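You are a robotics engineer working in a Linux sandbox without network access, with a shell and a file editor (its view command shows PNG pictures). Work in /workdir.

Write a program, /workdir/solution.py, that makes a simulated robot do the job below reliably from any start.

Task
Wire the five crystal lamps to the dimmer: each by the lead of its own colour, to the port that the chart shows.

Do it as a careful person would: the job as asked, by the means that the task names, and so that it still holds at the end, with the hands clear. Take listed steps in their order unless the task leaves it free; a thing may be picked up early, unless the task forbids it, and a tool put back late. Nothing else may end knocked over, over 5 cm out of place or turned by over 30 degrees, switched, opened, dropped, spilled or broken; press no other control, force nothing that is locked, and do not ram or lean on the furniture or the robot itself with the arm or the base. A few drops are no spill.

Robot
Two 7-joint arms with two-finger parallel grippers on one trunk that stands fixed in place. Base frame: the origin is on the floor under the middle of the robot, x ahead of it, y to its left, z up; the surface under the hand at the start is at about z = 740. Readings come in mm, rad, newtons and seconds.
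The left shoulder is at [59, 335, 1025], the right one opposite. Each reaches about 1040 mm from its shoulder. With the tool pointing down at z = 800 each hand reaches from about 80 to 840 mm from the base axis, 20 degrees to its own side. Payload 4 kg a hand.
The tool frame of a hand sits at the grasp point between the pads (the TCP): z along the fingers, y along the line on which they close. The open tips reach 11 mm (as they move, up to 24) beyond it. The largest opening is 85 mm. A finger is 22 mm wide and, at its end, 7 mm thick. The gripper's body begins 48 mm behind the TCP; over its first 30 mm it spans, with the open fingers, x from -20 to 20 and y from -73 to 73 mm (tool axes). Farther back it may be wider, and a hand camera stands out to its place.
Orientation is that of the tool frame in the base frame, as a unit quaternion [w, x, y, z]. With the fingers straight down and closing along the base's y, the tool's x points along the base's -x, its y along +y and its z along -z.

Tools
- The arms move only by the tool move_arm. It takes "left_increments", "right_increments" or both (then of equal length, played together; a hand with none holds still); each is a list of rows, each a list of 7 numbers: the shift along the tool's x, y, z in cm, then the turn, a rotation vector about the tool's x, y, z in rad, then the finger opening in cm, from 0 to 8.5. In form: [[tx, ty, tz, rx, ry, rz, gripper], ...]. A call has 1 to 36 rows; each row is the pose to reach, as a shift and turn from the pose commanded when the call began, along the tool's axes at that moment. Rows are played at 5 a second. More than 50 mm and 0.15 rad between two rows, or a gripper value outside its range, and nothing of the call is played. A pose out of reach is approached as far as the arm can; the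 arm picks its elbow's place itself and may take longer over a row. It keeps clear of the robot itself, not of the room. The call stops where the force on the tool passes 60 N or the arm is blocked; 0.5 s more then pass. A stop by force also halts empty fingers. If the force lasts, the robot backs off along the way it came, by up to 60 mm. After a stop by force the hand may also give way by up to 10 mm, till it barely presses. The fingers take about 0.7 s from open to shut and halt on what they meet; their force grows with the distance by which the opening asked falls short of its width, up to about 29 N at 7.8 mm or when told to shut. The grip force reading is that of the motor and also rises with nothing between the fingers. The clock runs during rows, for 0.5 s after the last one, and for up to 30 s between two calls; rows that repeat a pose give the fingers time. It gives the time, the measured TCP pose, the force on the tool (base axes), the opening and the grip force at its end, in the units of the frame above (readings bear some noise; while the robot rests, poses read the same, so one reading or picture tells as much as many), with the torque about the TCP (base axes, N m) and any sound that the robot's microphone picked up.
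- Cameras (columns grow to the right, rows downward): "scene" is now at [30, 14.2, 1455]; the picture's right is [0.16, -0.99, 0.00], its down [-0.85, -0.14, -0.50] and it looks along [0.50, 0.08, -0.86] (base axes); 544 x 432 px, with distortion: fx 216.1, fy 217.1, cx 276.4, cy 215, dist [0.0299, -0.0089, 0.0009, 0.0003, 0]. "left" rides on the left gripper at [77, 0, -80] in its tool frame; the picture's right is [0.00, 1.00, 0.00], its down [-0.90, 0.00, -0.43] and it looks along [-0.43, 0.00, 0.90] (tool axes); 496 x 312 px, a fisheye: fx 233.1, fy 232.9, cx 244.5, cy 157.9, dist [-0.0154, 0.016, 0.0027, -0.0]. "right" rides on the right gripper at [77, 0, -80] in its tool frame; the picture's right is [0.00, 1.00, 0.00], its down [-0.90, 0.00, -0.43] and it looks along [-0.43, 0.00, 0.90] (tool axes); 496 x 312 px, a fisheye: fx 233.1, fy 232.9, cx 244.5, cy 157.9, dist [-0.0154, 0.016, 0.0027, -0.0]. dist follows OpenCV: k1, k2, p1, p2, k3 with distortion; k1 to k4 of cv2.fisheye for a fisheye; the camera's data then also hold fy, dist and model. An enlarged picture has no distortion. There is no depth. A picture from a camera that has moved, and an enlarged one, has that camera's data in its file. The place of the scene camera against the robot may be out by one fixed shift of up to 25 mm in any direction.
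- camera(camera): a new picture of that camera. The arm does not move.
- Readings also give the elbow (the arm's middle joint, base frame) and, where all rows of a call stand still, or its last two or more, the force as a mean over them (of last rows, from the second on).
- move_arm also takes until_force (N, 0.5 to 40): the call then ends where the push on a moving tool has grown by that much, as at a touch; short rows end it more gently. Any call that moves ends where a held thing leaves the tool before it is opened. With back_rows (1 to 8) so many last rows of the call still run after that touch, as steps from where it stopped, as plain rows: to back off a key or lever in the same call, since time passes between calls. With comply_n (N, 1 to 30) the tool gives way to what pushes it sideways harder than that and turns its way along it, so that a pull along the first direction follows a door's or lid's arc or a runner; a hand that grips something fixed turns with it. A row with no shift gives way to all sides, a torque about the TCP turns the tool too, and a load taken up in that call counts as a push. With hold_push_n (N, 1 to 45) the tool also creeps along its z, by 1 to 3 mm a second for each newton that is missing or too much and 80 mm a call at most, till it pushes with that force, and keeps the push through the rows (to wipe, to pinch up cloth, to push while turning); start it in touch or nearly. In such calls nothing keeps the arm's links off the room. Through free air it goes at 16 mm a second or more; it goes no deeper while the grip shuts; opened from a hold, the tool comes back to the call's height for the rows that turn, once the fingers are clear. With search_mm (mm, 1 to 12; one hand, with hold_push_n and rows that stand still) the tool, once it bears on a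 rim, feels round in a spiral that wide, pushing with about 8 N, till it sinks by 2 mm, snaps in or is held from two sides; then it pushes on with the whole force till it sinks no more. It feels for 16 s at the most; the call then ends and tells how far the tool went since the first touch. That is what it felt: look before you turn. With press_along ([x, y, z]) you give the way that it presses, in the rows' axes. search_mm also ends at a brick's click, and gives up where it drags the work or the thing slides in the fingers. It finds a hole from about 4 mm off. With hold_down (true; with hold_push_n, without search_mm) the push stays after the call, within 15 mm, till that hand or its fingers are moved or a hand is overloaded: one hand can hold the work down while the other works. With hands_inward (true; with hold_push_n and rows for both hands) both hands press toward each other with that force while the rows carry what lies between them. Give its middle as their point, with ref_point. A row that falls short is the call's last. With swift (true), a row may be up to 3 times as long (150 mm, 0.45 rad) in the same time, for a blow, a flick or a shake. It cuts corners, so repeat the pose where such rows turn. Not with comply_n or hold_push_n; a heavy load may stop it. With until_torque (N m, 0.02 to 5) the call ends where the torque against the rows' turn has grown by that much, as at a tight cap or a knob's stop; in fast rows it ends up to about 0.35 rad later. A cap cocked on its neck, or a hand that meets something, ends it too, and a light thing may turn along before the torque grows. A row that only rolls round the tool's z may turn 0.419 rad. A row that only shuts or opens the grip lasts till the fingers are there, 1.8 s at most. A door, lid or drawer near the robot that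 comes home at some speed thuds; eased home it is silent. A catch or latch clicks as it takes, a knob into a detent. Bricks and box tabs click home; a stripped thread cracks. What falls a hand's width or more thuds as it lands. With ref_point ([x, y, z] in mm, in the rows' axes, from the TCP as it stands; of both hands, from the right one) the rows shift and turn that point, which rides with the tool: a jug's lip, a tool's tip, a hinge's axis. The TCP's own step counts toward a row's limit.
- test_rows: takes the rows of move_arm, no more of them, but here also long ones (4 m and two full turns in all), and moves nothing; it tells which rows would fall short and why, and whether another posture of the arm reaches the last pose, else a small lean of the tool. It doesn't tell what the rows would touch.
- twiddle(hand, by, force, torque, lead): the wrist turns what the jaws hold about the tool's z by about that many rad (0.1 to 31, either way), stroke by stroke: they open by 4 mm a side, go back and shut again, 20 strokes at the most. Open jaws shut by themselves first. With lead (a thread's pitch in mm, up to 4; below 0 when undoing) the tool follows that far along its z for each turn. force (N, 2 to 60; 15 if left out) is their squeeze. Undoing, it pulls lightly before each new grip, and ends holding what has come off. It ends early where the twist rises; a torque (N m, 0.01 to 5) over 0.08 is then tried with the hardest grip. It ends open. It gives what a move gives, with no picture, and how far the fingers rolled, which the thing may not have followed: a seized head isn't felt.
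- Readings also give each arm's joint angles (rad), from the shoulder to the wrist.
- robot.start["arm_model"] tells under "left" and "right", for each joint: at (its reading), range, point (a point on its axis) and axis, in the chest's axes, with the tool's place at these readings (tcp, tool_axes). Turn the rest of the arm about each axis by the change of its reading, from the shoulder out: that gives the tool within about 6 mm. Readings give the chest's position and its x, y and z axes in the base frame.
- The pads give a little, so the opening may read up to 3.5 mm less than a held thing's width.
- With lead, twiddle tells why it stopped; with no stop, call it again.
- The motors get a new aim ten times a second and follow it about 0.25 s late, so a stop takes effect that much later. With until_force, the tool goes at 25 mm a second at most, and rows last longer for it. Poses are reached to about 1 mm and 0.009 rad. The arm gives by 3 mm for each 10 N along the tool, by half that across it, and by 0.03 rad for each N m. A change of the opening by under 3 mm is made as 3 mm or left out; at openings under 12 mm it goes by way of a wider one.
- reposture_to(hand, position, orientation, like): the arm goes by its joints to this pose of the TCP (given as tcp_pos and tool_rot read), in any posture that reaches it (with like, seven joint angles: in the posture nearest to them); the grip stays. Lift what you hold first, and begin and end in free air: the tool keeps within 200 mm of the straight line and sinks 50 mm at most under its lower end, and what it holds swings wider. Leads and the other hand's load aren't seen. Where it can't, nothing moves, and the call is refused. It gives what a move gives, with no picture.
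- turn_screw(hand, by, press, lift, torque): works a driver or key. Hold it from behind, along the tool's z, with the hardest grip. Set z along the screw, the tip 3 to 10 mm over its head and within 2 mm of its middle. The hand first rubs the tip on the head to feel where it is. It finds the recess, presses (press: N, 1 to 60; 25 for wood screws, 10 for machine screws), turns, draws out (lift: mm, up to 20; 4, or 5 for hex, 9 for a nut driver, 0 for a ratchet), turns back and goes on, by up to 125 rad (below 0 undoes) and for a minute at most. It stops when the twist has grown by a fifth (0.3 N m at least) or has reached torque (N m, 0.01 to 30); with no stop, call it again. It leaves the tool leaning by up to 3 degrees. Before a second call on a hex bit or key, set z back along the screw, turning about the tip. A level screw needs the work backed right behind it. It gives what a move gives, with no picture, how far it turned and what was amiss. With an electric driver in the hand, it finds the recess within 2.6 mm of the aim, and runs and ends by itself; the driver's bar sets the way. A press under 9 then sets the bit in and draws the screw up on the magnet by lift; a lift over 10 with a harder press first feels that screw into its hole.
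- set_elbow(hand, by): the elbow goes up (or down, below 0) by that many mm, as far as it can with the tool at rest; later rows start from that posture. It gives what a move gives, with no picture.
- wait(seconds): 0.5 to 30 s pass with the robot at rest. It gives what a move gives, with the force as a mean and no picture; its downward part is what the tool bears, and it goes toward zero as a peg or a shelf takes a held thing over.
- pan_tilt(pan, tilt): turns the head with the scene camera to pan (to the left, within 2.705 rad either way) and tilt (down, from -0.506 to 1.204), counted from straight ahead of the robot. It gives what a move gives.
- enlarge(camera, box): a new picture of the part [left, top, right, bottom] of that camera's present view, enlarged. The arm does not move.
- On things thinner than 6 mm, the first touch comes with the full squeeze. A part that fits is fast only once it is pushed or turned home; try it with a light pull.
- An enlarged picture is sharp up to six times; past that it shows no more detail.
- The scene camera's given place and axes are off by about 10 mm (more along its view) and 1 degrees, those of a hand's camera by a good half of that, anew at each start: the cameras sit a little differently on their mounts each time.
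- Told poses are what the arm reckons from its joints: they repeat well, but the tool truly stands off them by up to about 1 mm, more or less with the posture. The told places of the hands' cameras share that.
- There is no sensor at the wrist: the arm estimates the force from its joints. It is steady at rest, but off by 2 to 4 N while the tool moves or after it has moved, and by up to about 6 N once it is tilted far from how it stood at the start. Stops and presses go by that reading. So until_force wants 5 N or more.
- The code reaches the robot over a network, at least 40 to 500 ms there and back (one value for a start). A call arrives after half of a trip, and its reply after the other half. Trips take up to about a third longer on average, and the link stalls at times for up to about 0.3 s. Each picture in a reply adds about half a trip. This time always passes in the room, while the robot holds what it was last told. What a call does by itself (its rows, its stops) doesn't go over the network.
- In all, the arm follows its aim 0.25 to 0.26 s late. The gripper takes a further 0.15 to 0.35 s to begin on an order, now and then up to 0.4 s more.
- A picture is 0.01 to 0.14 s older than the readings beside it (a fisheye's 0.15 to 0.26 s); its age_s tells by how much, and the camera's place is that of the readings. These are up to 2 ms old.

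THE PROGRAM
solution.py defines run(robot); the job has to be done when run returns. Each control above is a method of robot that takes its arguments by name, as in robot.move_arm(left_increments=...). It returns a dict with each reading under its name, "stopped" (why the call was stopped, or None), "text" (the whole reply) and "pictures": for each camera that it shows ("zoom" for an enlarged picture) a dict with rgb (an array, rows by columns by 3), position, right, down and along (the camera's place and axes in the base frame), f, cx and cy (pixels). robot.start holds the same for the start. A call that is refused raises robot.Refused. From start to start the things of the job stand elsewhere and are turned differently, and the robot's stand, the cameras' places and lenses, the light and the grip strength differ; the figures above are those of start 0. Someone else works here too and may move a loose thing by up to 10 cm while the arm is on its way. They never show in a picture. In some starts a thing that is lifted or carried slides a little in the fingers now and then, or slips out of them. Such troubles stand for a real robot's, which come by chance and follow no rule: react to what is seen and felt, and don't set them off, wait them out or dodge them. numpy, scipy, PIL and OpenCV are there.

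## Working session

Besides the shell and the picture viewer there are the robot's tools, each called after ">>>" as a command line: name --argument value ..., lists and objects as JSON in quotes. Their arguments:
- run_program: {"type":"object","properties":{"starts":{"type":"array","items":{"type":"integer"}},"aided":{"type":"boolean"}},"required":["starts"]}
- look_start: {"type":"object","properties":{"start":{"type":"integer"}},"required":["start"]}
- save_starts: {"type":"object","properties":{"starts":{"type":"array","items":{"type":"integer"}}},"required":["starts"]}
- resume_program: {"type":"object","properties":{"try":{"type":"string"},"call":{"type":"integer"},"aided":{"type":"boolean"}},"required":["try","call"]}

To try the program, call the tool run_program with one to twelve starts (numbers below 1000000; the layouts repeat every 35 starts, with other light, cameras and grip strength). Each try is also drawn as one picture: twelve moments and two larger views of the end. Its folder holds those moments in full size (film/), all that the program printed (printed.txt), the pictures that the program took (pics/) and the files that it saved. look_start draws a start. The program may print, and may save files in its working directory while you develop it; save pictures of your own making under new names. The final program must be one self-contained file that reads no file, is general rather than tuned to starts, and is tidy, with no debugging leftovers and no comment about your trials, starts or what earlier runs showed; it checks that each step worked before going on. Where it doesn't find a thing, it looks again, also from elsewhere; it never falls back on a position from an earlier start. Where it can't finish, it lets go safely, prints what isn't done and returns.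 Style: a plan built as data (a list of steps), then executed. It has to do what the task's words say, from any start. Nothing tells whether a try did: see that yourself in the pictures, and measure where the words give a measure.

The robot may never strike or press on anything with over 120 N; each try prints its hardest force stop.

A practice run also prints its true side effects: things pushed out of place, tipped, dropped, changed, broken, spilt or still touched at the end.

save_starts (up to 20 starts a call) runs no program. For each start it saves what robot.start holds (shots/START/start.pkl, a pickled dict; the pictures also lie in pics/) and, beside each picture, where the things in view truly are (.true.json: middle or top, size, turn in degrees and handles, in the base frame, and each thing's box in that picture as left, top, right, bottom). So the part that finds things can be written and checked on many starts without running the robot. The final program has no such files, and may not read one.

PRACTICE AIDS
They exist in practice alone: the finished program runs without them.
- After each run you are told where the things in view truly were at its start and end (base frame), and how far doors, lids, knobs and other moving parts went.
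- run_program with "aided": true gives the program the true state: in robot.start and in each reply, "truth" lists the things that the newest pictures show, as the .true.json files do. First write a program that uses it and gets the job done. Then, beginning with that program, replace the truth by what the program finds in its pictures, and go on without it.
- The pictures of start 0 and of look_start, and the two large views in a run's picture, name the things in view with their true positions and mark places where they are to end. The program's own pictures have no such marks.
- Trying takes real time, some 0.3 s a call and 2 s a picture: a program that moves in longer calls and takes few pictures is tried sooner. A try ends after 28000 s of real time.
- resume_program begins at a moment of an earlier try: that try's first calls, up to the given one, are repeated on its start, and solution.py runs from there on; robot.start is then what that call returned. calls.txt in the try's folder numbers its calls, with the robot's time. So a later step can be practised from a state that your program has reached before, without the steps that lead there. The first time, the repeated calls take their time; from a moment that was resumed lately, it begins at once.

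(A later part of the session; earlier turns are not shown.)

>>> run_program --starts '[36,44,46,48,49,54,70,72,73,74,75,77]' --aided true

```text
start 36: the program ran to its end; ended at 864 s after 453 calls; force stops 0; side effects: none; picture: runs/047_start36/film.png
truly, at the start (base frame, mm): orange lead middle [454.0, 234.0, 743.0]; orange plug middle [596.0, 264.0, 747.0], turned -102.0 degrees; orange plug middle [573.0, 151.0, 747.0], turned -102.0 degrees; white lead middle [515.0, -126.0, 743.0]; white plug middle [659.0, -142.0, 747.0], turned -120.0 degrees; white plug middle [602.0, -242.0, 747.0], turned -120.0 degrees; purple lead middle [457.0, -86.0, 743.0]; purple plug middle [542.0, 34.0, 747.0], turned -62.0 degrees; purple plug middle [602.0, -72.0, 747.0], turned -61.0 degrees; blue lead middle [535.0, 441.0, 743.0]; blue plug middle [680.0, 444.0, 747.0], turned -112.0 degrees; blue plug middle [636.0, 336.0, 747.0], turned -112.0 degrees; green lead middle [485.0, 36.0, 743.0]; green plug middle [626.0, 92.0, 747.0], turned -89.0 degrees; green plug middle [609.0, -27.0, 747.0], turned -89.0 degrees; agate lamp middle [762.0, -256.0, 822.0], turned -88.0 degrees
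truly, at the end (base frame, mm): orange lead middle [648.0, 233.0, 752.0]; orange plug middle [813.0, 356.0, 770.0], turned -84.0 degrees; orange plug middle [703.0, 69.0, 769.0], turned -100.0 degrees; white lead middle [608.0, 39.0, 762.0]; white plug middle [674.0, 195.0, 770.0], turned -91.0 degrees; white plug middle [694.0, -3.0, 770.0], turned -99.0 degrees; purple lead middle [627.0, 2.0, 758.0]; purple plug middle [710.0, 104.0, 769.0], turned -97.0 degrees; purple plug middle [733.0, -141.0, 769.0], turned -96.0 degrees; blue lead middle [577.0, -103.0, 757.0]; blue plug middle [699.0, 33.0, 770.0], turned -99.0 degrees; blue plug middle [681.0, -258.0, 770.0], turned -89.0 degrees; green lead middle [628.0, -140.0, 763.0]; green plug middle [688.0, -38.0, 769.0], turned -100.0 degrees; green plug middle [688.0, -356.0, 770.0], turned -113.0 degrees; thumb nut middle [482.0, -585.0, 756.0], turned -90.0 degrees
All five lamps are wired.
861.6 453

start 44: the program ran to its end; ended at 1025 s after 500 calls; force stops 0; side effects: none; picture: runs/047_start44/film.png
truly, at the start (base frame, mm): orange lead middle [484.0, 201.0, 743.0]; orange plug middle [602.0, 285.0, 747.0], turned -78.0 degrees; orange plug middle [627.0, 172.0, 747.0], turned -78.0 degrees; white lead middle [521.0, -374.0, 743.0]; white plug middle [598.0, -250.0, 747.0], turned -55.0 degrees; white plug middle [664.0, -346.0, 747.0], turned -55.0 degrees; purple lead middle [520.0, -132.0, 743.0]; purple plug middle [647.0, -61.0, 747.0], turned -84.0 degrees; purple plug middle [659.0, -176.0, 747.0], turned -84.0 degrees; blue lead middle [532.0, 407.0, 743.0]; blue plug middle [661.0, 473.0, 747.0], turned -86.0 degrees; blue plug middle [668.0, 357.0, 747.0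], turned -86.0 degrees; green lead middle [526.0, 20.0, 743.0]; green plug middle [654.0, 89.0, 747.0], turned -85.0 degrees; green plug middle [664.0, -26.0, 747.0], turned -85.0 degrees; selenite lamp middle [782.0, 286.0, 840.0], turned -86.0 degrees
truly, at the end (base frame, mm): orange lead middle [601.0, 271.0, 752.0]; orange plug middle [707.0, 439.0, 770.0], turned -77.0 degrees; orange plug middle [714.0, 120.0, 770.0], turned -90.0 degrees; white lead middle [583.0, 158.0, 753.0]; white plug middle [701.0, 279.0, 770.0], turned -85.0 degrees; white plug middle [714.0, 48.0, 770.0], turned -89.0 degrees; purple lead middle [604.0, 17.0, 751.0]; purple plug middle [712.0, 155.0, 769.0], turned -88.0 degrees; purple plug middle [736.0, -94.0, 770.0], turned -84.0 degrees; blue lead middle [589.0, -47.0, 754.0]; blue plug middle [714.0, 84.0, 769.0], turned -89.0 degrees; blue plug middle [695.0, -203.0, 770.0], turned -93.0 degrees; green lead middle [609.0, -147.0, 752.0]; green plug middle [716.0, 12.0, 770.0], turned -88.0 degrees; green plug middle [717.0, -314.0, 770.0], turned -96.0 degrees; thumb nut middle [481.0, -535.0, 756.0], turned -90.0 degrees
Looking again: the white plug has shifted in the fingers
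All five lamps are wired.
1021.5 500

start 46: the program ran to its end; ended at 1118 s after 533 calls; force stops 0; side effects: none; picture: runs/047_start46/film.png
truly, at the start (base frame, mm): orange lead middle [353.0, 95.0, 743.0]; orange plug middle [496.0, 68.0, 747.0], turned -124.0 degrees; orange plug middle [430.0, -28.0, 747.0], turned -124.0 degrees; white lead middle [334.0, -408.0, 742.0]; white plug middle [478.0, -390.0, 747.0], turned -106.0 degrees; white plug middle [446.0, -501.0, 747.0], turned -106.0 degrees; purple lead middle [350.0, -246.0, 744.0]; purple plug middle [465.0, -161.0, 747.0], turned -79.0 degrees; purple plug middle [496.0, -274.0, 747.0], turned -78.0 degrees; blue lead middle [393.0, 253.0, 743.0]; blue plug middle [537.0, 269.0, 747.0], turned -107.0 degrees; blue plug middle [503.0, 158.0, 747.0], turned -107.0 degrees; green lead middle [365.0, -138.0, 743.0]; green plug middle [502.0, -91.0, 747.0], turned -94.0 degrees; green plug middle [494.0, -206.0, 747.0], turned -94.0 degrees; selenite lamp middle [683.0, 78.0, 840.0], turned -74.0 degrees
truly, at the end (base frame, mm): orange lead middle [507.0, 42.0, 763.0]; orange plug middle [603.0, -93.0, 770.0], turned 91.0 degrees; orange plug middle [627.0, 208.0, 770.0], turned -66.0 degrees; white lead middle [484.0, -61.0, 755.0]; white plug middle [606.0, 56.0, 769.0], turned -74.0 degrees; white plug middle [606.0, -165.0, 769.0], turned -88.0 degrees; purple lead middle [473.0, -176.0, 750.0]; purple plug middle [601.0, -57.0, 769.0], turned -87.0 degrees; purple plug middle [594.0, -288.0, 769.0], turned -93.0 degrees; blue lead middle [518.0, -278.0, 753.0]; blue plug middle [605.0, -129.0, 770.0], turned -87.0 degrees; blue plug middle [664.0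, -406.0, 770.0], turned -93.0 degrees; green lead middle [490.0, -342.0, 752.0]; green plug middle [606.0, -201.0, 769.0], turned -87.0 degrees; green plug middle [599.0, -510.0, 770.0], turned -119.0 degrees; end ball middle [414.0, 450.0, 758.0], turned -90.0 degrees
Looking again: the blue plug has shifted in the fingers
Looking again: the orange plug does not sit cleanly in the fingers
Looking again: the orange plug has shifted in the fingers
All five lamps are wired.
1114.1 533

start 48: the program ran to its end; ended at 881 s after 440 calls; force stops 0; side effects: none; picture: runs/047_start48/film.png
truly, at the start (base frame, mm): orange lead middle [359.0, 120.0, 743.0]; orange plug middle [499.0, 160.0, 747.0], turned -98.0 degrees; orange plug middle [483.0, 45.0, 747.0], turned -98.0 degrees; white lead middle [384.0, -313.0, 743.0]; white plug middle [524.0, -351.0, 747.0], turned -129.0 degrees; white plug middle [452.0, -441.0, 747.0], turned -129.0 degrees; purple lead middle [393.0, -150.0, 743.0]; purple plug middle [500.0, -50.0, 747.0], turned -72.0 degrees; purple plug middle [539.0, -167.0, 747.0], turned -72.0 degrees; blue lead middle [432.0, 305.0, 743.0]; blue plug middle [566.0, 359.0, 747.0], turned -92.0 degrees; blue plug middle [563.0, 243.0, 747.0], turned -92.0 degrees; green lead middle [398.0, -13.0, 743.0]; green plug middle [542.0, 6.0, 747.0], turned -106.0 degrees; green plug middle [509.0, -106.0, 747.0], turned -105.0 degrees; amethyst lamp middle [667.0, -261.0, 827.0], turned -95.0 degrees
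truly, at the end (base frame, mm): orange lead middle [512.0, 109.0, 752.0]; orange plug middle [660.0, 249.0, 770.0], turned -78.0 degrees; orange plug middle [593.0, -41.0, 769.0], turned -99.0 degrees; white lead middle [489.0, 16.0, 752.0]; white plug middle [638.0, 127.0, 770.0], turned -90.0 degrees; white plug middle [584.0, -112.0, 770.0], turned -98.0 degrees; purple lead middle [471.0, -120.0, 750.0]; purple plug middle [599.0, -6.0, 770.0], turned -97.0 degrees; purple plug middle [585.0, -253.0, 769.0], turned -96.0 degrees; blue lead middle [498.0, -227.0, 756.0]; blue plug middle [589.0, -76.0, 771.0], turned -98.0 degrees; blue plug middle [631.0, -366.0, 770.0], turned -93.0 degrees; green lead middle [483.0, -305.0, 752.0]; green plug middle [580.0, -148.0, 770.0], turned -96.0 degrees; green plug middle [595.0, -480.0, 770.0], turned -103.0 degrees; end ball middle [414.0, 500.0, 758.0], turned -90.0 degrees
All five lamps are wired.
877.2 440

start 49: the program ran to its end; ended at 1106 s after 559 calls; force stops 0; side effects: none; picture: runs/047_start49/film.png
truly, at the start (base frame, mm): orange lead middle [396.0, -13.0, 743.0]; orange plug middle [537.0, 23.0, 747.0], turned -100.0 degrees; orange plug middle [517.0, -91.0, 747.0], turned -100.0 degrees; white lead middle [458.0, -422.0, 743.0]; white plug middle [603.0, -413.0, 747.0], turned -110.0 degrees; white plug middle [563.0, -522.0, 747.0], turned -110.0 degrees; purple lead middle [358.0, -245.0, 741.0]; purple plug middle [470.0, -155.0, 747.0], turned -76.0 degrees; purple plug middle [502.0, -261.0, 747.0], turned -73.0 degrees; blue lead middle [363.0, 238.0, 742.0]; blue plug middle [507.0, 248.0, 747.0], turned -109.0 degrees; blue plug middle [470.0,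 140.0, 747.0], turned -109.0 degrees; green lead middle [452.0, -68.0, 743.0]; green plug middle [597.0, -60.0, 747.0], turned -110.0 degrees; green plug middle [557.0, -169.0, 747.0], turned -111.0 degrees; amethyst lamp middle [701.0, -293.0, 827.0], turned -90.0 degrees
truly, at the end (base frame, mm): orange lead middle [578.0, 76.0, 751.0]; orange plug middle [703.0, 236.0, 770.0], turned -55.0 degrees; orange plug middle [675.0, -77.0, 769.0], turned -103.0 degrees; white lead middle [533.0, -14.0, 754.0]; white plug middle [645.0, 105.0, 770.0], turned -101.0 degrees; white plug middle [661.0, -148.0, 771.0], turned -104.0 degrees; purple lead middle [534.0, -145.0, 752.0]; purple plug middle [683.0, -43.0, 769.0], turned -101.0 degrees; purple plug middle [620.0, -293.0, 769.0], turned -92.0 degrees; blue lead middle [590.0, -248.0, 767.0]; blue plug middle [669.0, -113.0, 770.0], turned -101.0 degrees; blue plug middle [652.0, -399.0, 769.0], turned 85.0 degrees; green lead middle [546.0, -344.0, 751.0]; green plug middle [652.0, -184.0, 769.0], turned -100.0 degrees; green plug middle [642.0, -519.0, 770.0], turned -92.0 degrees; end ball middle [464.0, 510.0, 758.0], turned -90.0 degrees
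Looking again: the fingers did not get down to the table
Looking again: the fingers did not get down to the table
Looking again: the fingers did not get down to the table
Looking again: the green cord does not lie free there
Looking again: the fingers did not get down to the table
Looking again: the fingers did not get down to the table
Looking again: the right hand was stopped: stopped in row 2 (right hand): the force on the tool changed by as much as was asked; the commanded pose now lies on the row's line, as far along as the tool got
Looking again: the blue lead was not gripped cleanly
All five lamps are wired.
1104.1 559

start 54: the program ran to its end; ended at 1049 s after 509 calls; force stops 0; side effects: none; picture: runs/047_start54/film.png
truly, at the start (base frame, mm): orange lead middle [400.0, 21.0, 744.0]; orange plug middle [472.0, 147.0, 747.0], turned -54.0 degrees; orange plug middle [542.0, 53.0, 747.0], turned -53.0 degrees; white lead middle [421.0, -461.0, 743.0]; white plug middle [547.0, -389.0, 747.0], turned -84.0 degrees; white plug middle [559.0, -505.0, 747.0], turned -84.0 degrees; purple lead middle [364.0, -122.0, 743.0]; purple plug middle [532.0, -75.0, 747.0], turned -89.0 degrees; purple plug middle [455.0, -196.0, 747.0], turned -88.0 degrees; blue lead middle [360.0, 304.0, 743.0]; blue plug middle [497.0, 350.0, 747.0], turned -95.0 degrees; blue plug middle [487.0, 234.0, 747.0], turned -95.0 degrees; green lead middle [391.0, -112.0, 743.0]; green plug middle [502.0, -39.0, 747.0], turned -87.0 degrees; green plug middle [542.0, -148.0, 747.0], turned -83.0 degrees; amethyst lamp middle [652.0, -239.0, 827.0], turned -95.0 degrees
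truly, at the end (base frame, mm): orange lead middle [535.0, 69.0, 763.0]; orange plug middle [619.0, 272.0, 770.0], turned -71.0 degrees; orange plug middle [599.0, -31.0, 769.0], turned -81.0 degrees; white lead middle [482.0, -4.0, 753.0]; white plug middle [601.0, 119.0, 770.0], turned -86.0 degrees; white plug middle [611.0, -102.0, 771.0], turned -82.0 degrees; purple lead middle [460.0, -123.0, 750.0]; purple plug middle [592.0, 4.0, 769.0], turned -81.0 degrees; purple plug middle [570.0, -233.0, 769.0], turned -95.0 degrees; blue lead middle [487.0, -216.0, 755.0]; blue plug middle [605.0, -67.0, 770.0], turned -80.0 degrees; blue plug middle [601.0, -357.0, 770.0], turned -90.0 degrees; green lead middle [542.0, -265.0, 759.0]; green plug middle [616.0, -138.0, 769.0], turned 99.0 degrees; green plug middle [590.0, -464.0, 770.0], turned -92.0 degrees; end ball middle [414.0, 500.0, 758.0], turned -90.0 degrees
Looking again: the right hand was stopped: stopped in row 2 (right hand): the force on the tool changed by as much as was asked; the commanded pose now lies on the row's line, as far along as the tool got
Looking again: the white plug does not sit cleanly in the fingers
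All five lamps are wired.
1044.4 509

start 70: the program ran to its end; ended at 917 s after 485 calls; force stops 0; side effects: none; picture: runs/047_start70/film.png
truly, at the start (base frame, mm): orange lead middle [346.0, 239.0, 743.0]; orange plug middle [484.0, 248.0, 747.0], turned -111.0 degrees; orange plug middle [459.0, 140.0, 747.0], turned -109.0 degrees; white lead middle [374.0, -249.0, 743.0]; white plug middle [519.0, -234.0, 747.0], turned -108.0 degrees; white plug middle [483.0, -345.0, 747.0], turned -108.0 degrees; purple lead middle [319.0, -78.0, 742.0]; purple plug middle [429.0, 16.0, 747.0], turned -74.0 degrees; purple plug middle [462.0, -87.0, 747.0], turned -74.0 degrees; blue lead middle [398.0, 357.0, 744.0]; blue plug middle [539.0, 410.0, 747.0], turned -91.0 degrees; blue plug middle [522.0, 296.0, 747.0], turned -90.0 degrees; green lead middle [408.0, -81.0, 743.0]; green plug middle [530.0, -2.0, 747.0], turned -81.0 degrees; green plug middle [548.0, -117.0, 747.0], turned -81.0 degrees; agate lamp middle [653.0, -258.0, 822.0], turned -94.0 degrees
truly, at the end (base frame, mm): orange lead middle [497.0, 245.0, 752.0]; orange plug middle [614.0, 388.0, 770.0], turned -103.0 degrees; orange plug middle [597.0, 77.0, 770.0], turned -100.0 degrees; white lead middle [459.0, 122.0, 751.0]; white plug middle [578.0, 242.0, 770.0], turned -85.0 degrees; white plug middle [586.0, 6.0, 769.0], turned -98.0 degrees; purple lead middle [492.0, -9.0, 751.0]; purple plug middle [603.0, 112.0, 770.0], turned -98.0 degrees; purple plug middle [624.0, -129.0, 770.0], turned -101.0 degrees; blue lead middle [469.0, -98.0, 754.0]; blue plug middle [592.0, 42.0, 770.0], turned -99.0 degrees; blue plug middle [573.0, -252.0, 770.0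], turned -95.0 degrees; green lead middle [504.0, -195.0, 750.0]; green plug middle [580.0, -30.0, 769.0], turned -97.0 degrees; green plug middle [628.0, -366.0, 770.0], turned -96.0 degrees; thumb nut middle [382.0, -585.0, 756.0], turned -90.0 degrees
Looking again: the green lead was not gripped cleanly
All five lamps are wired.
914.5 485

start 72: the program ran to its end; ended at 1142 s after 505 calls; force stops 0; side effects: none; picture: runs/047_start72/film.png
truly, at the start (base frame, mm): orange lead middle [449.0, 101.0, 745.0]; orange plug middle [560.0, 195.0, 747.0], turned -75.0 degrees; orange plug middle [593.0, 83.0, 747.0], turned -75.0 degrees; white lead middle [365.0, -217.0, 742.0]; white plug middle [452.0, -101.0, 747.0], turned -60.0 degrees; white plug middle [509.0, -201.0, 747.0], turned -60.0 degrees; purple lead middle [379.0, 17.0, 744.0]; purple plug middle [506.0, 90.0, 747.0], turned -81.0 degrees; purple plug middle [517.0, -24.0, 747.0], turned -83.0 degrees; blue lead middle [477.0, 424.0, 743.0]; blue plug middle [588.0, 518.0, 747.0], turned -73.0 degrees; blue plug middle [621.0, 407.0, 747.0], turned -73.0 degrees; green lead middle [440.0, 125.0, 743.0]; green plug middle [583.0, 151.0, 747.0], turned -103.0 degrees; green plug middle [557.0, 38.0, 747.0], turned -103.0 degrees; agate lamp middle [724.0, -210.0, 822.0], turned -90.0 degrees
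truly, at the end (base frame, mm): orange lead middle [573.0, 274.0, 750.0]; orange plug middle [699.0, 434.0, 770.0], turned -93.0 degrees; orange plug middle [648.0, 116.0, 770.0], turned -77.0 degrees; white lead middle [539.0, 139.0, 753.0]; white plug middle [663.0, 256.0, 770.0], turned -74.0 degrees; white plug middle [665.0, 46.0, 770.0], turned -76.0 degrees; purple lead middle [536.0, 8.0, 751.0]; purple plug middle [640.0, 150.0, 770.0], turned -76.0 degrees; purple plug middle [674.0, -103.0, 770.0], turned -93.0 degrees; blue lead middle [533.0, -69.0, 755.0]; blue plug middle [657.0, 81.0, 770.0], turned -76.0 degrees; blue plug middle [643.0, -210.0, 770.0], turned -91.0 degrees; green lead middle [545.0, -142.0, 752.0]; green plug middle [674.0, 11.0, 770.0], turned -75.0 degrees; green plug middle [635.0, -314.0, 770.0], turned -105.0 degrees; thumb nut middle [431.0, -535.0, 756.0], turned -90.0 degrees
Looking again: the blue plug could not be made out
All five lamps are wired.
1136.1 505

start 73: the program ran to its end; ended at 1048 s after 555 calls; force stops 1, the hardest at 60 N; side effects: none; picture: runs/047_start73/film.png
truly, at the start (base frame, mm): orange lead middle [347.0, 81.0, 743.0]; orange plug middle [477.0, 153.0, 747.0], turned -81.0 degrees; orange plug middle [482.0, 41.0, 747.0], turned -86.0 degrees; white lead middle [306.0, -366.0, 743.0]; white plug middle [451.0, -352.0, 747.0], turned -108.0 degrees; white plug middle [414.0, -463.0, 747.0], turned -108.0 degrees; purple lead middle [390.0, -74.0, 743.0]; purple plug middle [534.0, -87.0, 747.0], turned -118.0 degrees; purple plug middle [479.0, -189.0, 747.0], turned -118.0 degrees; blue lead middle [265.0, 173.0, 741.0]; blue plug middle [409.0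, 181.0, 747.0], turned -110.0 degrees; blue plug middle [369.0, 72.0, 747.0], turned -111.0 degrees; green lead middle [307.0, -23.0, 744.0]; green plug middle [434.0, -14.0, 747.0], turned -112.0 degrees; green plug middle [430.0, -119.0, 747.0], turned -116.0 degrees; selenite lamp middle [629.0, 142.0, 840.0], turned -85.0 degrees
truly, at the end (base frame, mm): orange lead middle [492.0, 129.0, 753.0]; orange plug middle [586.0, 299.0, 770.0], turned -111.0 degrees; orange plug middle [579.0, -44.0, 770.0], turned -75.0 degrees; white lead middle [457.0, -10.0, 754.0]; white plug middle [549.0, 135.0, 770.0], turned -85.0 degrees; white plug middle [600.0, -113.0, 770.0], turned -73.0 degrees; purple lead middle [450.0, -145.0, 750.0]; purple plug middle [570.0, -9.0, 769.0], turned -74.0 degrees; purple plug middle [573.0, -259.0, 770.0], turned -89.0 degrees; blue lead middle [443.0, -216.0, 751.0]; blue plug middle [591.0, -78.0, 770.0], turned -74.0 degrees; blue plug middle [523.0, -358.0, 769.0], turned -92.0 degrees; green lead middle [470.0, -284.0, 751.0]; green plug middle [611.0, -147.0, 769.0], turned -73.0 degrees; green plug middle [548.0, -458.0, 769.0], turned -124.0 degrees; end ball middle [364.0, 500.0, 758.0], turned -90.0 degrees
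Looking again: the purple lead was not gripped cleanly
Looking again: the purple lead was not gripped cleanly
Looking again: the orange plug does not sit cleanly in the fingers
Looking again: the white lead was not gripped cleanly
Looking again: the white lead was not gripped cleanly
All five lamps are wired.
1045.8 555

start 74: the program ran to its end; ended at 991 s after 510 calls; force stops 0; side effects: none; picture: runs/047_start74/film.png
truly, at the start (base frame, mm): orange lead middle [398.0, 188.0, 744.0]; orange plug middle [542.0, 195.0, 747.0], turned -111.0 degrees; orange plug middle [502.0, 85.0, 747.0], turned -111.0 degrees; white lead middle [395.0, -306.0, 743.0]; white plug middle [540.0, -311.0, 747.0], turned -116.0 degrees; white plug middle [489.0, -416.0, 747.0], turned -116.0 degrees; purple lead middle [374.0, -126.0, 743.0]; purple plug middle [472.0, -20.0, 747.0], turned -69.0 degrees; purple plug middle [520.0, -126.0, 747.0], turned -66.0 degrees; blue lead middle [443.0, 275.0, 743.0]; blue plug middle [510.0, 405.0, 747.0], turned -51.0 degrees; blue plug middle [583.0, 314.0, 747.0], turned -51.0 degrees; green lead middle [367.0, -19.0, 743.0]; green plug middle [503.0, 30.0, 747.0], turned -93.0 degrees; green plug middle [496.0, -86.0, 747.0], turned -94.0 degrees; selenite lamp middle [687.0, 189.0, 840.0], turned -86.0 degrees
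truly, at the end (base frame, mm): orange lead middle [500.0, 151.0, 752.0]; orange plug middle [638.0, 293.0, 770.0], turned -59.0 degrees; orange plug middle [598.0, 18.0, 769.0], turned -102.0 degrees; white lead middle [516.0, 15.0, 761.0]; white plug middle [607.0, 184.0, 770.0], turned 95.0 degrees; white plug middle [585.0, -52.0, 770.0], turned -101.0 degrees; purple lead middle [486.0, -64.0, 751.0]; purple plug middle [606.0, 53.0, 770.0], turned -101.0 degrees; purple plug middle [605.0, -198.0, 770.0], turned -93.0 degrees; blue lead middle [475.0, -159.0, 752.0]; blue plug middle [592.0, -17.0, 770.0], turned -101.0 degrees; blue plug middle [587.0, -305.0, 769.0], turned -95.0 degrees; green lead middle [508.0, -226.0, 754.0]; green plug middle [577.0, -87.0, 770.0], turned -102.0 degrees; green plug middle [609.0, -418.0, 770.0], turned -94.0 degrees; end ball middle [414.0, 550.0, 758.0], turned -90.0 degrees
Looking again: the fingers did not get down to the table
Looking again: the fingers did not get down to the table
Looking again: the fingers did not get down to the table
All five lamps are wired.
988.2 510

start 75: the program ran to its end; ended at 1026 s after 512 calls; force stops 0; side effects: none; picture: runs/047_start75/film.png
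truly, at the start (base frame, mm): orange lead middle [424.0, 101.0, 743.0]; orange plug middle [492.0, 228.0, 747.0], turned -51.0 degrees; orange plug middle [566.0, 139.0, 747.0], turned -51.0 degrees; white lead middle [384.0, -353.0, 742.0]; white plug middle [485.0, -248.0, 747.0], turned -67.0 degrees; white plug middle [529.0, -355.0, 747.0], turned -67.0 degrees; purple lead middle [501.0, -102.0, 743.0]; purple plug middle [646.0, -97.0, 747.0], turned -111.0 degrees; purple plug middle [604.0, -205.0, 747.0], turned -111.0 degrees; blue lead middle [460.0, 463.0, 743.0]; blue plug middle [605.0, 454.0, 747.0], turned -117.0 degrees; blue plug middle [552.0, 351.0, 747.0], turned -117.0 degrees; green lead middle [430.0, 70.0, 743.0]; green plug middle [601.0, 67.0, 747.0], turned -108.0 degrees; green plug middle [498.0, -33.0, 747.0], turned -105.0 degrees; selenite lamp middle [713.0, 223.0, 840.0], turned -81.0 degrees
truly, at the end (base frame, mm): orange lead middle [587.0, 247.0, 752.0]; orange plug middle [739.0, 384.0, 770.0], turned -98.0 degrees; orange plug middle [639.0, 72.0, 769.0], turned -92.0 degrees; white lead middle [510.0, 94.0, 752.0]; white plug middle [633.0, 211.0, 770.0], turned -80.0 degrees; white plug middle [640.0, -1.0, 770.0], turned -90.0 degrees; purple lead middle [541.0, -35.0, 751.0]; purple plug middle [638.0, 107.0, 769.0], turned -89.0 degrees; purple plug middle [684.0, -139.0, 770.0], turned -85.0 degrees; blue lead middle [525.0, -116.0, 754.0]; blue plug middle [639.0, 36.0, 770.0], turned -91.0 degrees; blue plug middle [640.0, -260.0, 770.0], turned -88.0 degrees; green lead middle [547.0, -184.0, 752.0]; green plug middle [640.0, -37.0, 770.0], turned -89.0 degrees; green plug middle [664.0, -362.0, 770.0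], turned -126.0 degrees; thumb nut middle [432.0, -585.0, 756.0], turned -90.0 degrees
Looking again: the left hand was stopped: stopped in row 7 (left hand): the force on the tool changed by as much as was asked; the commanded pose now lies on the row's line, as far along as the tool got
All five lamps are wired.
1022.5 512

start 77: the program ran to its end; ended at 1074 s after 548 calls; force stops 0; side effects: none; picture: runs/047_start77/film.png
truly, at the start (base frame, mm): orange lead middle [436.0, -7.0, 742.0]; orange plug middle [562.0, 74.0, 747.0], turned -81.0 degrees; orange plug middle [571.0, -38.0, 747.0], turned -79.0 degrees; white lead middle [464.0, -258.0, 743.0]; white plug middle [595.0, -195.0, 747.0], turned -87.0 degrees; white plug middle [599.0, -311.0, 747.0], turned -88.0 degrees; purple lead middle [482.0, -208.0, 743.0]; purple plug middle [603.0, -127.0, 747.0], turned -80.0 degrees; purple plug middle [624.0, -242.0, 747.0], turned -80.0 degrees; blue lead middle [558.0, 267.0, 743.0]; blue plug middle [633.0, 391.0, 747.0], turned -55.0 degrees; blue plug middle [700.0, 297.0, 747.0], turned -55.0 degrees; green lead middle [479.0, -7.0, 744.0]; green plug middle [619.0, 27.0, 747.0], turned -99.0 degrees; green plug middle [602.0, -85.0, 747.0], turned -100.0 degrees; selenite lamp middle [759.0, 194.0, 840.0], turned -87.0 degrees
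truly, at the end (base frame, mm): orange lead middle [654.0, 163.0, 752.0]; orange plug middle [823.0, 285.0, 770.0], turned -64.0 degrees; orange plug middle [698.0, 9.0, 770.0], turned -91.0 degrees; white lead middle [567.0, 51.0, 751.0]; white plug middle [678.0, 189.0, 770.0], turned -86.0 degrees; white plug middle [697.0, -63.0, 769.0], turned -91.0 degrees; purple lead middle [581.0, -80.0, 752.0]; purple plug middle [700.0, 45.0, 770.0], turned -91.0 degrees; purple plug middle [707.0, -201.0, 770.0], turned -91.0 degrees; blue lead middle [588.0, -168.0, 755.0]; blue plug middle [698.0, -27.0, 770.0], turned -92.0 degrees; blue plug middle [715.0, -302.0, 770.0], turned -101.0 degrees; green lead middle [584.0, -256.0, 752.0]; green plug middle [696.0, -99.0, 770.0], turned -90.0 degrees; green plug middle [689.0, -427.0, 770.0], turned -109.0 degrees; end ball middle [514.0, 550.0, 758.0], turned -90.0 degrees
All five lamps are wired.
1070.9 548
```

```bash
cd /workdir && tail -c +28900 src/h_job.py; cat src/f_hand.py; cat src/dev.py; cat build.sh
```

```text
--------------------------------------------------- the plan

@dataclass
class Step:
    name: str
    action: callable
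    tries: int = 1
    essential: bool = False


def preparation(job):
    return [Step("find the dimmer and the lamps", job.survey, 2, True),
            Step("read the chart", job.study_chart, 2, True),
            *[Step(f"calibrate the {hand} camera", partial(job.calibrate, hand), 3, True) for hand in HANDS],
            Step("align the head camera", job.align_head, 3, True)]


def wiring(job):
    """All leads, then an inspection; the later rounds only mend what is still or again undone."""
    leads = [Step(f"connect the {colour} lead", partial(job.connect, colour)) for colour in job.order()]
    return 3 * (leads + [Step("inspect the connections", job.inspect, 2)])


def execute(plan, errors):
    for step in plan:
        for left in reversed(range(step.tries)):
            try:
                step.action()
                break
            except errors as trouble:
                note("STEP", step.name, trouble)  #dev
                print(f"Could not {step.name}: {trouble}")
                if step.essential and not left:
                    raise


def run(robot):
    job, errors = Job(_hook(robot)), (Trouble, robot.Refused)
    try:
        execute(preparation(job), errors)
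        execute(wiring(job), errors)
    except errors as trouble:
        print(f"Giving up: {trouble}")
    execute([Step("clear the hands", job.park, 2)], errors)
    undone = [str(end) for end in job.ends if not end.home] if job.ends else ["any of the wiring"]
    print("Not done: " + "; ".join(undone) if undone else "All five lamps are wired.")
    note("END", undone); print(_log["t"], _log["calls"])  #dev


# ---------------------------------------------------------------------------------- gripping and pushing

@dataclass(frozen=True)
class Grip:
    """How a hand takes a plug or a cord: firmly, lightly with its very tips, or by the cord.

    `tilt` and `turn` are the hand's, `rise` is the height of its fingertips over the table, `ahead` tells
    how far before the plug's middle they hold it, and `roll` turns the hand about the plug's axis.
    """
    hand: str
    tilt: float
    kind: str = "firm"
    turn: float = 0.0
    rise: float = -0.7
    ahead: float = -1.0
    roll: float = 0.0

    @property
    def opening(self):
        return (17.0 if self.kind == "cord" else 23.0) + 25 * abs(np.sin(self.turn))

    @property
    def forward(self):
        return np.cos(self.turn) > 0

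    @property
    def lift(self):
        return (0.6 * CARRY if self.kind == "cord" else CARRY) * UP

    def lightly(self):
        return Grip(self.hand, self.tilt, "light", self.turn, rise=4.5)

    def pose(self, plug):
        axes = tool_axes(plug.yaw + self.turn, self.tilt, self.roll)
        height = FINGERTIP * np.cos(self.tilt) + FINGER_WIDTH / 2 * np.sin(self.tilt) + self.rise - PLUG_RADIUS
        return plug.centre + self.ahead * plug.axis - height / np.cos(self.tilt) * axes[:, 2], axes

    def among(self, pushers):
        """This grip, rolled like the first of these that has its hand and tilt; None if there is none."""
        return next((replace(self, roll=other.roll) for other in pushers
                     if self.forward and (other.hand, other.tilt) == (self.hand, self.tilt)), None)

    def held(self, position, axes):
        """The plug that this grip holds when the hand is at this pose."""
        plug = Plug(np.zeros(3), heading(np.arctan2(-axes[0, 1], axes[1, 1]) - self.turn))
        return replace(plug, centre=position - self.pose(plug)[0])


@dataclass
class End:
    """One end of a connection: the lead's colour, and the dimmer's port or, with None, the lamp."""
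    colour: str
    port: int = None
    plugged: bool = False            # the plug sits in the socket
    home: bool = False               # and it was heard to snap

    def __str__(self):
        return f"the {self.colour} lead in " + (f"port {self.port}" if self.port else "its lamp")


class Push:
    """Moves of a hand with a plug in the axes of a socket: ahead, left and up from where the plug is at `seat`.

    The arm gives by about 0.6 mm for each newton, so how far it lags behind its aim tells how hard it pushes.
    """

    def __init__(self, rig, grip, seat, steadied):
        self.rig, self.hand, self.frame = rig, grip.hand, seat.frame
        self.origin, self.nose = grip.pose(seat), seat.centre + SEATED * seat.axis
        self.unloaded = self.frame @ rig.force(self.hand)
        self.bearing = 2.0 if steadied else BEARING
        rig.heard.discard("snap")

    @property
    def snapped(self):
        return "snap" in self.rig.heard

    @property
    def place(self):
        return self.frame @ (self.rig.pose(self.hand)[0] - self.origin[0])

    @property
    def depth(self):
        return float(self.place[0])

    @property
    def load(self):
        return self.frame @ self.rig.force(self.hand) - self.unloaded

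    def through(self, *points, nod=0.0, **options):
        origin = turned(self.origin, self.nose, nod * self.frame[1])
        reply = self.rig.move(self.hand, *[shifted(origin, np.array(point) @ self.frame) for point in points], **options)
        note("   to", np.array(points[-1], float), self.place, self.load, "SNAP" * self.snapped)  #dev
        if reply["stopped"]:
            raise Trouble(f"the push was stopped: {reply['stopped']}")

    def touch(self, up):
        """Creep ahead until the pin bears lightly. Returns the depth at which it does."""
        self.through((-17, 0, up), (-13, 0, up))
        self.rig.aim[self.hand] = self.rig.pose(self.hand)
        self.unloaded = self.frame @ self.rig.force(self.hand)
        for aim in np.arange(-8.0, 7.0, 1.5):
            self.through((aim, 0, up))
            if self.snapped or aim - self.depth > 2.0:
                return self.depth
        raise Trouble("the pin met nothing")

    def enter(self, up):
        """Circle the pin under a light push. Returns the depth of the socket's mouth if the pin sinks in."""
        mouth = self.touch(up)
        if not self.snapped:
            spiral = np.column_stack([np.linspace(2.5, 6.5, 16), np.tile(circle(4.5, 8), (2, 1))])
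            self.through(*spiral + [mouth, 0, up + 0.5], (mouth + 6.5, 0, up + 0.3))
        return mouth if self.snapped or self.depth > mouth + 1.0 else None

    def press(self, aim, up, thrust):
        """Push with up to 16 N step by step, then thrust: under a slow, hard push a plug creeps in the fingers.

        Bearing down on the plug keeps a fixture that no hand steadies from sliding.
        """
        left, bear, deepest = 0.0, 0.0, self.depth + 8
        while not self.snapped and aim - self.depth < 9 and self.depth < deepest:
            back, aside, lift = self.load
            bear = np.clip(0.9 * (-back - 4), 0, self.bearing)
            aim, left, up = aim + 1.3, left + 0.5 * aside, up - np.clip(0.7 * (bear - lift), -2, 3)
            self.through((aim, left, up), nod=0.0025 * bear)
        if thrust and not self.snapped:
            self.through((aim + thrust, left, up - 0.15 * bear), nod=0.0025 * bear)
        self.rig.move(self.hand, shifted(self.rig.pose(self.hand), -self.frame[0]), rest=1)

    def sticks(self):
        """Whether the plug resists a light pull. A fixture that has slid is drawn back to its place by it."""
        depth, left, up = self.place
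        depth = depth if depth < 7 else 0.0
        self.through((depth - 6.5, left, up), step=6)
        stuck = self.depth > depth - 2.5
        self.through(self.place if stuck else (depth - 20, left, up))
        return stuck

    def take_hold(self):
        """Grip a half inserted plug anew, well clear of the socket's face. Let go, it droops a little."""
        depth, left, _ = self.place
        self.rig.move(self.hand, opening=CAGE)
        self.through((min(depth, -4.0), left, 0.0), nod=-0.05)
        self.rig.move(self.hand, opening=0.0)

    def insert(self):
        """Feel for the socket, and press until the plug snaps. Returns whether it is in the socket."""
        for up in (0.3, 3.0, -2.4):
            mouth = self.enter(up)
            if mouth is not None:
                break
        else:
            return False
        self.press(mouth + 6.5, up, 10.0)
        for thrust in (13.0, 16.0, 19.0):
            if self.snapped or not self.sticks():
                return self.snapped
            note("  AGAIN", self.place)  #dev
            self.take_hold()
            self.press(self.depth, 0.0, thrust)
        return self.snapped or self.sticks()

import pickle as _pk, json as _js
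_log = {"n": 0, "truth": None, "tag": ""}
def _hook(robot):
    class R:
        start = robot.start; Refused = robot.Refused
        def __getattr__(s, k):
            fn = getattr(robot, k)
            def call(**a):
                r = fn(**a); _log["calls"] = _log.get("calls", 0) + 1; _log["t"] = r.get("time_s", _log.get("t"))
                for line in r["text"].split("\n"):
                    if "heard" in line and line.strip() != "heard: snap": note("   HEARD", line)
                if "truth" in r and k == "enlarge": _log["truth"] = r["truth"]
                return r
            return call
    return R()
_look = Rig.look
def _dlook(self, camera, points):
    import sys
    s = _look(self, camera, points); _log["n"] += 1
    who = sys._getframe(1).f_code.co_name
    s.name = f"s{_log['n']:03d}_{who}_{camera}"; s.truth = _log["truth"]
    _pk.dump(dict(png=cv2.imencode('.png', s.rgb[..., ::-1])[1], f=s.f, centre=s.centre, told=s.told, fix=self.fix[camera].copy(), truth=_log["truth"], camera=camera,
                  pose=None if camera == "scene" else self.pose(camera), call=_log.get("calls"), points=np.array(points), tag=_log["tag"],
                  width=None if camera == "scene" else self.width(camera)), open(s.name + ".pkl", "wb"))
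    return s
Rig.look = _dlook
def _fmt(v):
    if isinstance(v, (Fixture, Plug)): return f"({v.centre[0]:.1f},{v.centre[1]:.1f},{v.centre[2]:.1f}|{np.degrees(v.yaw):.1f})"
    if isinstance(v, Grip): return f"<{v.hand[0]}{v.tilt},{v.kind},y{v.turn:.1f}>"
    if isinstance(v, dict): return " ".join(f"{k}:{_fmt(x)}" for k, x in v.items())
    if isinstance(v, (list, tuple, np.ndarray)): return "[" + " ".join(_fmt(x) for x in v) + "]"
    if isinstance(v, (float, np.floating)): return f"{v:.1f}" if abs(v) >= 1 else f"{v:.3f}" if abs(v) < .05 else f"{v:.2f}"
    return str(v)
def note(*a):
    open("log.txt", "a").write(f"c{_log.get('calls')} s{_log['n']} t{_log.get('t') or 0:.0f} " + " ".join(_fmt(x) for x in a) + "\n")
def truth(shot, name, plug=None):
    T = [t for t in (shot.truth or []) if t["name"].endswith(name + (" plug" if plug else ""))]
    if not T: return ""
    if plug is None: return "T", [(t["name"], t["centre"], t["yaw"] + 90) for t in T]
    t = min(T, key=lambda t: np.linalg.norm(t["centre"] - plug.centre))
    return "T", np.array([plug.axis, leftward(plug.yaw), UP]) @ (t["centre"] - plug.centre), np.degrees(wrap(np.radians(t["yaw"] + 90) - plug.yaw)), t.get("tilt")
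import dataclasses as _dc
def _plain(v):
    if _dc.is_dataclass(v) and not isinstance(v, type): return {"__dc__": type(v).__name__, **{f.name: _plain(getattr(v, f.name)) for f in _dc.fields(v)}}
    if isinstance(v, dict): return {k: _plain(x) for k, x in v.items()}
    if isinstance(v, (list, tuple)): return type(v)(_plain(x) for x in v)
    return v
def _rich(v):
        d = {k: _rich(x) for k, x in v.items() if k != "__dc__"}
        return globals()[v["__dc__"]](**d) if "__dc__" in v else d
    if isinstance(v, (list, tuple)): return type(v)(_rich(x) for x in v)
    return v
def save_state(job, tag=""):
    rig = {k: v for k, v in vars(job.rig).items() if k not in ("robot", "reading", "lens")}
    lens = {c: {k: (np.zeros(np.shape(v), np.uint8) if k == "rgb" else v) for k, v in p.items()} for c, p in job.rig.lens.items()}
    import gzip
    _pk.dump((_plain({k: v for k, v in vars(job).items() if k not in ("rig", "table")}), _plain(rig), lens, dict(_log, truth=None)), gzip.open(f"state_{_log.get('calls', 0)}.gz", "wb"))
    note("STATE", tag)
def restore(robot, run, call):
    import gzip
    j, r, lens, log = _pk.load(gzip.open(f"/workdir/runs/{run}/state_{call}.gz"))
    job = Job.__new__(Job); job.rig = Rig.__new__(Rig); vars(job).update(_rich(j)); vars(job.rig).update(_rich(r))
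    job.rig.robot = _hook(robot); job.rig.reading = robot.start; job.rig.lens = lens; _log.update(log)
    return job
#!/bin/bash
cd /workdir
if [ "$1" = final ]; then cat src/[a-z]_*.py | grep -v '#dev' | sed 's/Job(_hook(robot))/Job(robot)/' > solution.py; else cat src/[a-z]_*.py src/dev.py > solution.py; fi
python3 -c "import ast;ast.parse(open('solution.py').read())" && wc -l solution.py
```

```bash
cd /workdir && cp -r src src_old6 && cat lg.sh && grep -n "60 N\|passed\|force" runs/047_start73/calls.txt | head; grep -n -i "stopped\|SNAG\|TROUBLE\|high" runs/047_start73/log.txt | cut -c1-200
```

```text
#!/bin/bash
# lg.sh run from to
awk -v a=$2 -v b=$3 '{n=substr($1,2)+0; if(n>=a&&n<=b) print}' /workdir/runs/$1/log.txt | grep -v -E "parked|STATE${4:+|$4}" | sed 's/,746.8|/|/g; s/,770.0|/|/g; s/0\.000/0/g; s/the //g' | cut -c1-${W:-165}
62:c138 s48 t235 TROUBLE the purple lead was not gripped cleanly
94:c187 s59 t331 TROUBLE the purple lead was not gripped cleanly
179:c312 s87 t571 TROUBLE the orange plug does not sit cleanly in the fingers
266:c434 s113 t796 TROUBLE the white lead was not gripped cleanly
272:c445 s117 t823 TROUBLE the white lead was not gripped cleanly
```

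```bash
cd /workdir && for s in 49 74; do echo == $s; grep -n -i -B3 " high " runs/047_start$s/log.txt | cut -c1-220; done
```

```text
== 49
31-c93 s40 t153 loose green [(555.3,-138.4,746.8|60.0)]
32-c95 s41 t158 examine green <r0.1,firm,y-0.2> head (555.3,-138.4,746.8|60.0) fine (556.2,-139.4,746.8|62.9) 0.92 [T [-1.1 3.0 0.20] 0.13 90]
33-c95 s41 t158   options [77.2 14.0 70]
34:c97 s41 t163   high [2.2 -0.57 3.0] [-2.2 -2.7 2.6] None
--
37-c102 s44 t176 loose green [(555.3,-138.4,746.8|60.0)]
38-c104 s45 t181 examine green <r0.1,firm,y-0.2> head (555.3,-138.4,746.8|60.0) fine (556.1,-139.4,746.8|62.7) 0.92 [T [-1.1 2.9 0.20] 0.27 90]
39-c104 s45 t181   options [56.8 64.0 70]
40:c106 s45 t186   high [3.7 1.7 7.2] [-0.40 -1.5 13.1] None
--
44-c112 s48 t205   short right [-2.9 1.6 -1.3] [0.80 -1.2 0.000] right joints allow a turn about the tool's z of: [6.283, -0.175] chest position: [0.2, -0.0, 1024.9] chest axes: [[1.0, 0.0001, 0.0], [-0.0001, 1.0, 0.0], 
45-c114 s49 t206 examine green <r0.1,firm,y-0.2> head (555.3,-140.4,746.8|60.0) fine (556.5,-139.8,746.8|62.3) 0.92 [T [-0.45 2.6 0.20] 0.75 90]
46-c114 s49 t206   options [79.8 64.0 70]
47:c116 s49 t211   high [1.4 -0.24 2.8] [2.0 -1.7 3.8] None
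--
58-c131 s57 t247 loose green [(555.3,-140.4,746.8|60.0)]
59-c133 s58 t252 examine green <r0.1,firm,y-0.2> head (555.3,-140.4,746.8|60.0) fine (557.0,-139.8,746.8|62.4) 0.92 [T [-0.73 3.0 0.20] 0.56 90]
60-c133 s58 t252   options [71.8 114.0 170]
61:c135 s58 t257   high [3.0 1.6 6.8] [1.9 0.30 11.5] None
--
64-c140 s61 t271 loose green [(555.3,-140.4,746.8|60.0)]
65-c142 s62 t275 examine green <r0.1,firm,y-0.2> head (555.3,-140.4,746.8|60.0) fine (556.5,-139.0,746.8|62.4) 0.92 [T [-1.1 2.2 0.20] 0.60 90]
66-c142 s62 t275   options [120.5 114.0 170]
67:c144 s62 t280   high [0.69 -1.0 2.1] [1.4 -1.4 2.4] None
== 74
216-c368 s97 t681 loose white [(544.7,-314.5,746.8|-30.0) (494.7,-420.5,746.8|-30.0)]
217-c370 s98 t684 examine white <r0.1,firm,y0.2> head (544.7,-314.5,746.8|-30.0) fine (541.2,-311.6,746.8|-25.9) 0.93 [T [-1.3 0.031 0.20] -0.08 90]
218-c370 s98 t684   options [156.8 14.0 70]
219:c372 s98 t689   high [3.2 3.6 14.9] [-1.9 2.3 5.2] stopped in row 7 (right hand): the force on the tool changed
--
222-c377 s101 t700 loose white [(496.7,-420.5,746.8|-30.0) (544.7,-314.5,746.8|-30.0)]
223-c379 s102 t705 examine white <r0.1,firm,y0.2> head (544.7,-314.5,746.8|-30.0) fine (541.1,-311.8,746.8|-25.8) 0.94 [T [-1.3 0.26 0.20] -0.19 90]
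224-c379 s102 t705   options [153.0 64.0 70]
225:c381 s102 t710   high [2.7 3.1 15.2] [-2.6 2.5 6.1] stopped in row 6 (right hand): the force on the tool changed
--
238-c403 s110 t757 loose white [(496.7,-420.5,746.8|-15.0) (540.7,-314.5,746.8|-30.0)]
239-c405 s111 t760 examine white <r0.1,firm,y0.0> head (540.7,-314.5,746.8|-30.0) fine (537.6,-313.0,746.8|-26.8) 0.93 [T [-1.9 0.11 0.20] -0.19 90]
240-c405 s111 t760   options [154.2 114.0 170]
241:c407 s111 t765   high [2.8 0.29 14.0] [-3.4 0.20 6.3] stopped in row 7 (right hand): the force on the tool changed
```

```bash
cd /workdir && ls runs/047_start73 | grep -v "^s[0-9]\|state" ; head -5 runs/047_start73/calls.txt | cut -c1-300; grep -n -i "stop" runs/047_start73/calls.txt | cut -c1-260 | head -20; python sm.py 047_start73 | cut -c1-200 | head -50
```

```text
calls.txt
film
film.png
log.txt
pics
printed.txt
solution.py
1 3.4 s move_arm
2 5.2 s move_arm
3 6.4 s pan_tilt
4 6.5 s camera
5 6.5 s enlarge
== 047_start73 17 moves; peaks 11 16 10 15 11 12 27 23 10 16 11
c56 s29 gr (431,-120|-26) r0.1 LU-2.2/4.6 =>L 11N
c83 s36 gr (432,-6|80) r0.1,y-0.2 H =>5 16N
c123 s43 pu (479,-190|-26) fill0.84 opt[110.2,113,70] !DRAW purple (479,-190|-26) 40 <l0,cord,y0> (447,-175|-26) (397,-175|0) cord 0.000 l0.1,cord w6.4 !purple lead was not gripped cleanly
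c138 s48 pu (535,-87|-28) l0.1 H =>1 10N
c175 s55 pu (479,-190|-27) opt[108.2,107,170] r0.1,light w2.9 !purple lead was not gripped cleanly
c187 s59 pu (484,-183|-16) opt[123.8,73.8,170] r0.1,light re(508,-241|0) P0.4/24 !NOHOLE (589.0,-259.0,770.0|1.1) [] =>L 15N
c226 s67 bl (370,69|-17) r0.1 T0.80/30 =>L 11N
c255 s74 bl (386,76|91) opt[99.5,14,70] l0.1,light p4.0 re(424,10|0) P0.4/25 !NOHOLE (606.9,-73.3,770.0|16.6) [[618.0 -107 H =>3 12N
c300 s82 or (514,-19|22) opt[158,14,70] l0.1,light !orange plug does not sit cleanly in fingers
c312 s87 or (477,137|45) l0.1 =>L 27N FAIL spot(448,178|0)
c350 s94 or (445,179|0) l0.1 =>L 23N
c382 s101 or (509,3|-49) l0.1 !NOHOLE (606.7,-73.2,770.0|17.0) [[617.4 -107 H =>2 10N
c422 s109 wh (452,-354|-18) opt[264.8,16.2,70] r0.1,light w14.8 !white lead was not gripped cleanly
c434 s113 wh (451,-355|-19) opt[239.5,64,70] r0.1,light w14.8 !white lead was not gripped cleanly
c445 s117 wh (451,-356|-20) opt[230.5,114,70] !DRAW white (451,-356|-20) 82 <l0,cord,y0> (363,-323|-21) (253,-323|-0) cord 0.000 l0.1,cord w3.2
c464 s122 wh (347,-326|-4) r0.1 =>L 16N
c497 s129 wh (367,-282|-96) opt[76.2,14,70] r0.1,light p3.4 re(533,-229|0) P0.5/21 !NOHOLE (607.3,-73.2,770.0|17.0) [] H =>4 11N
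c555 t1046 !END []
```

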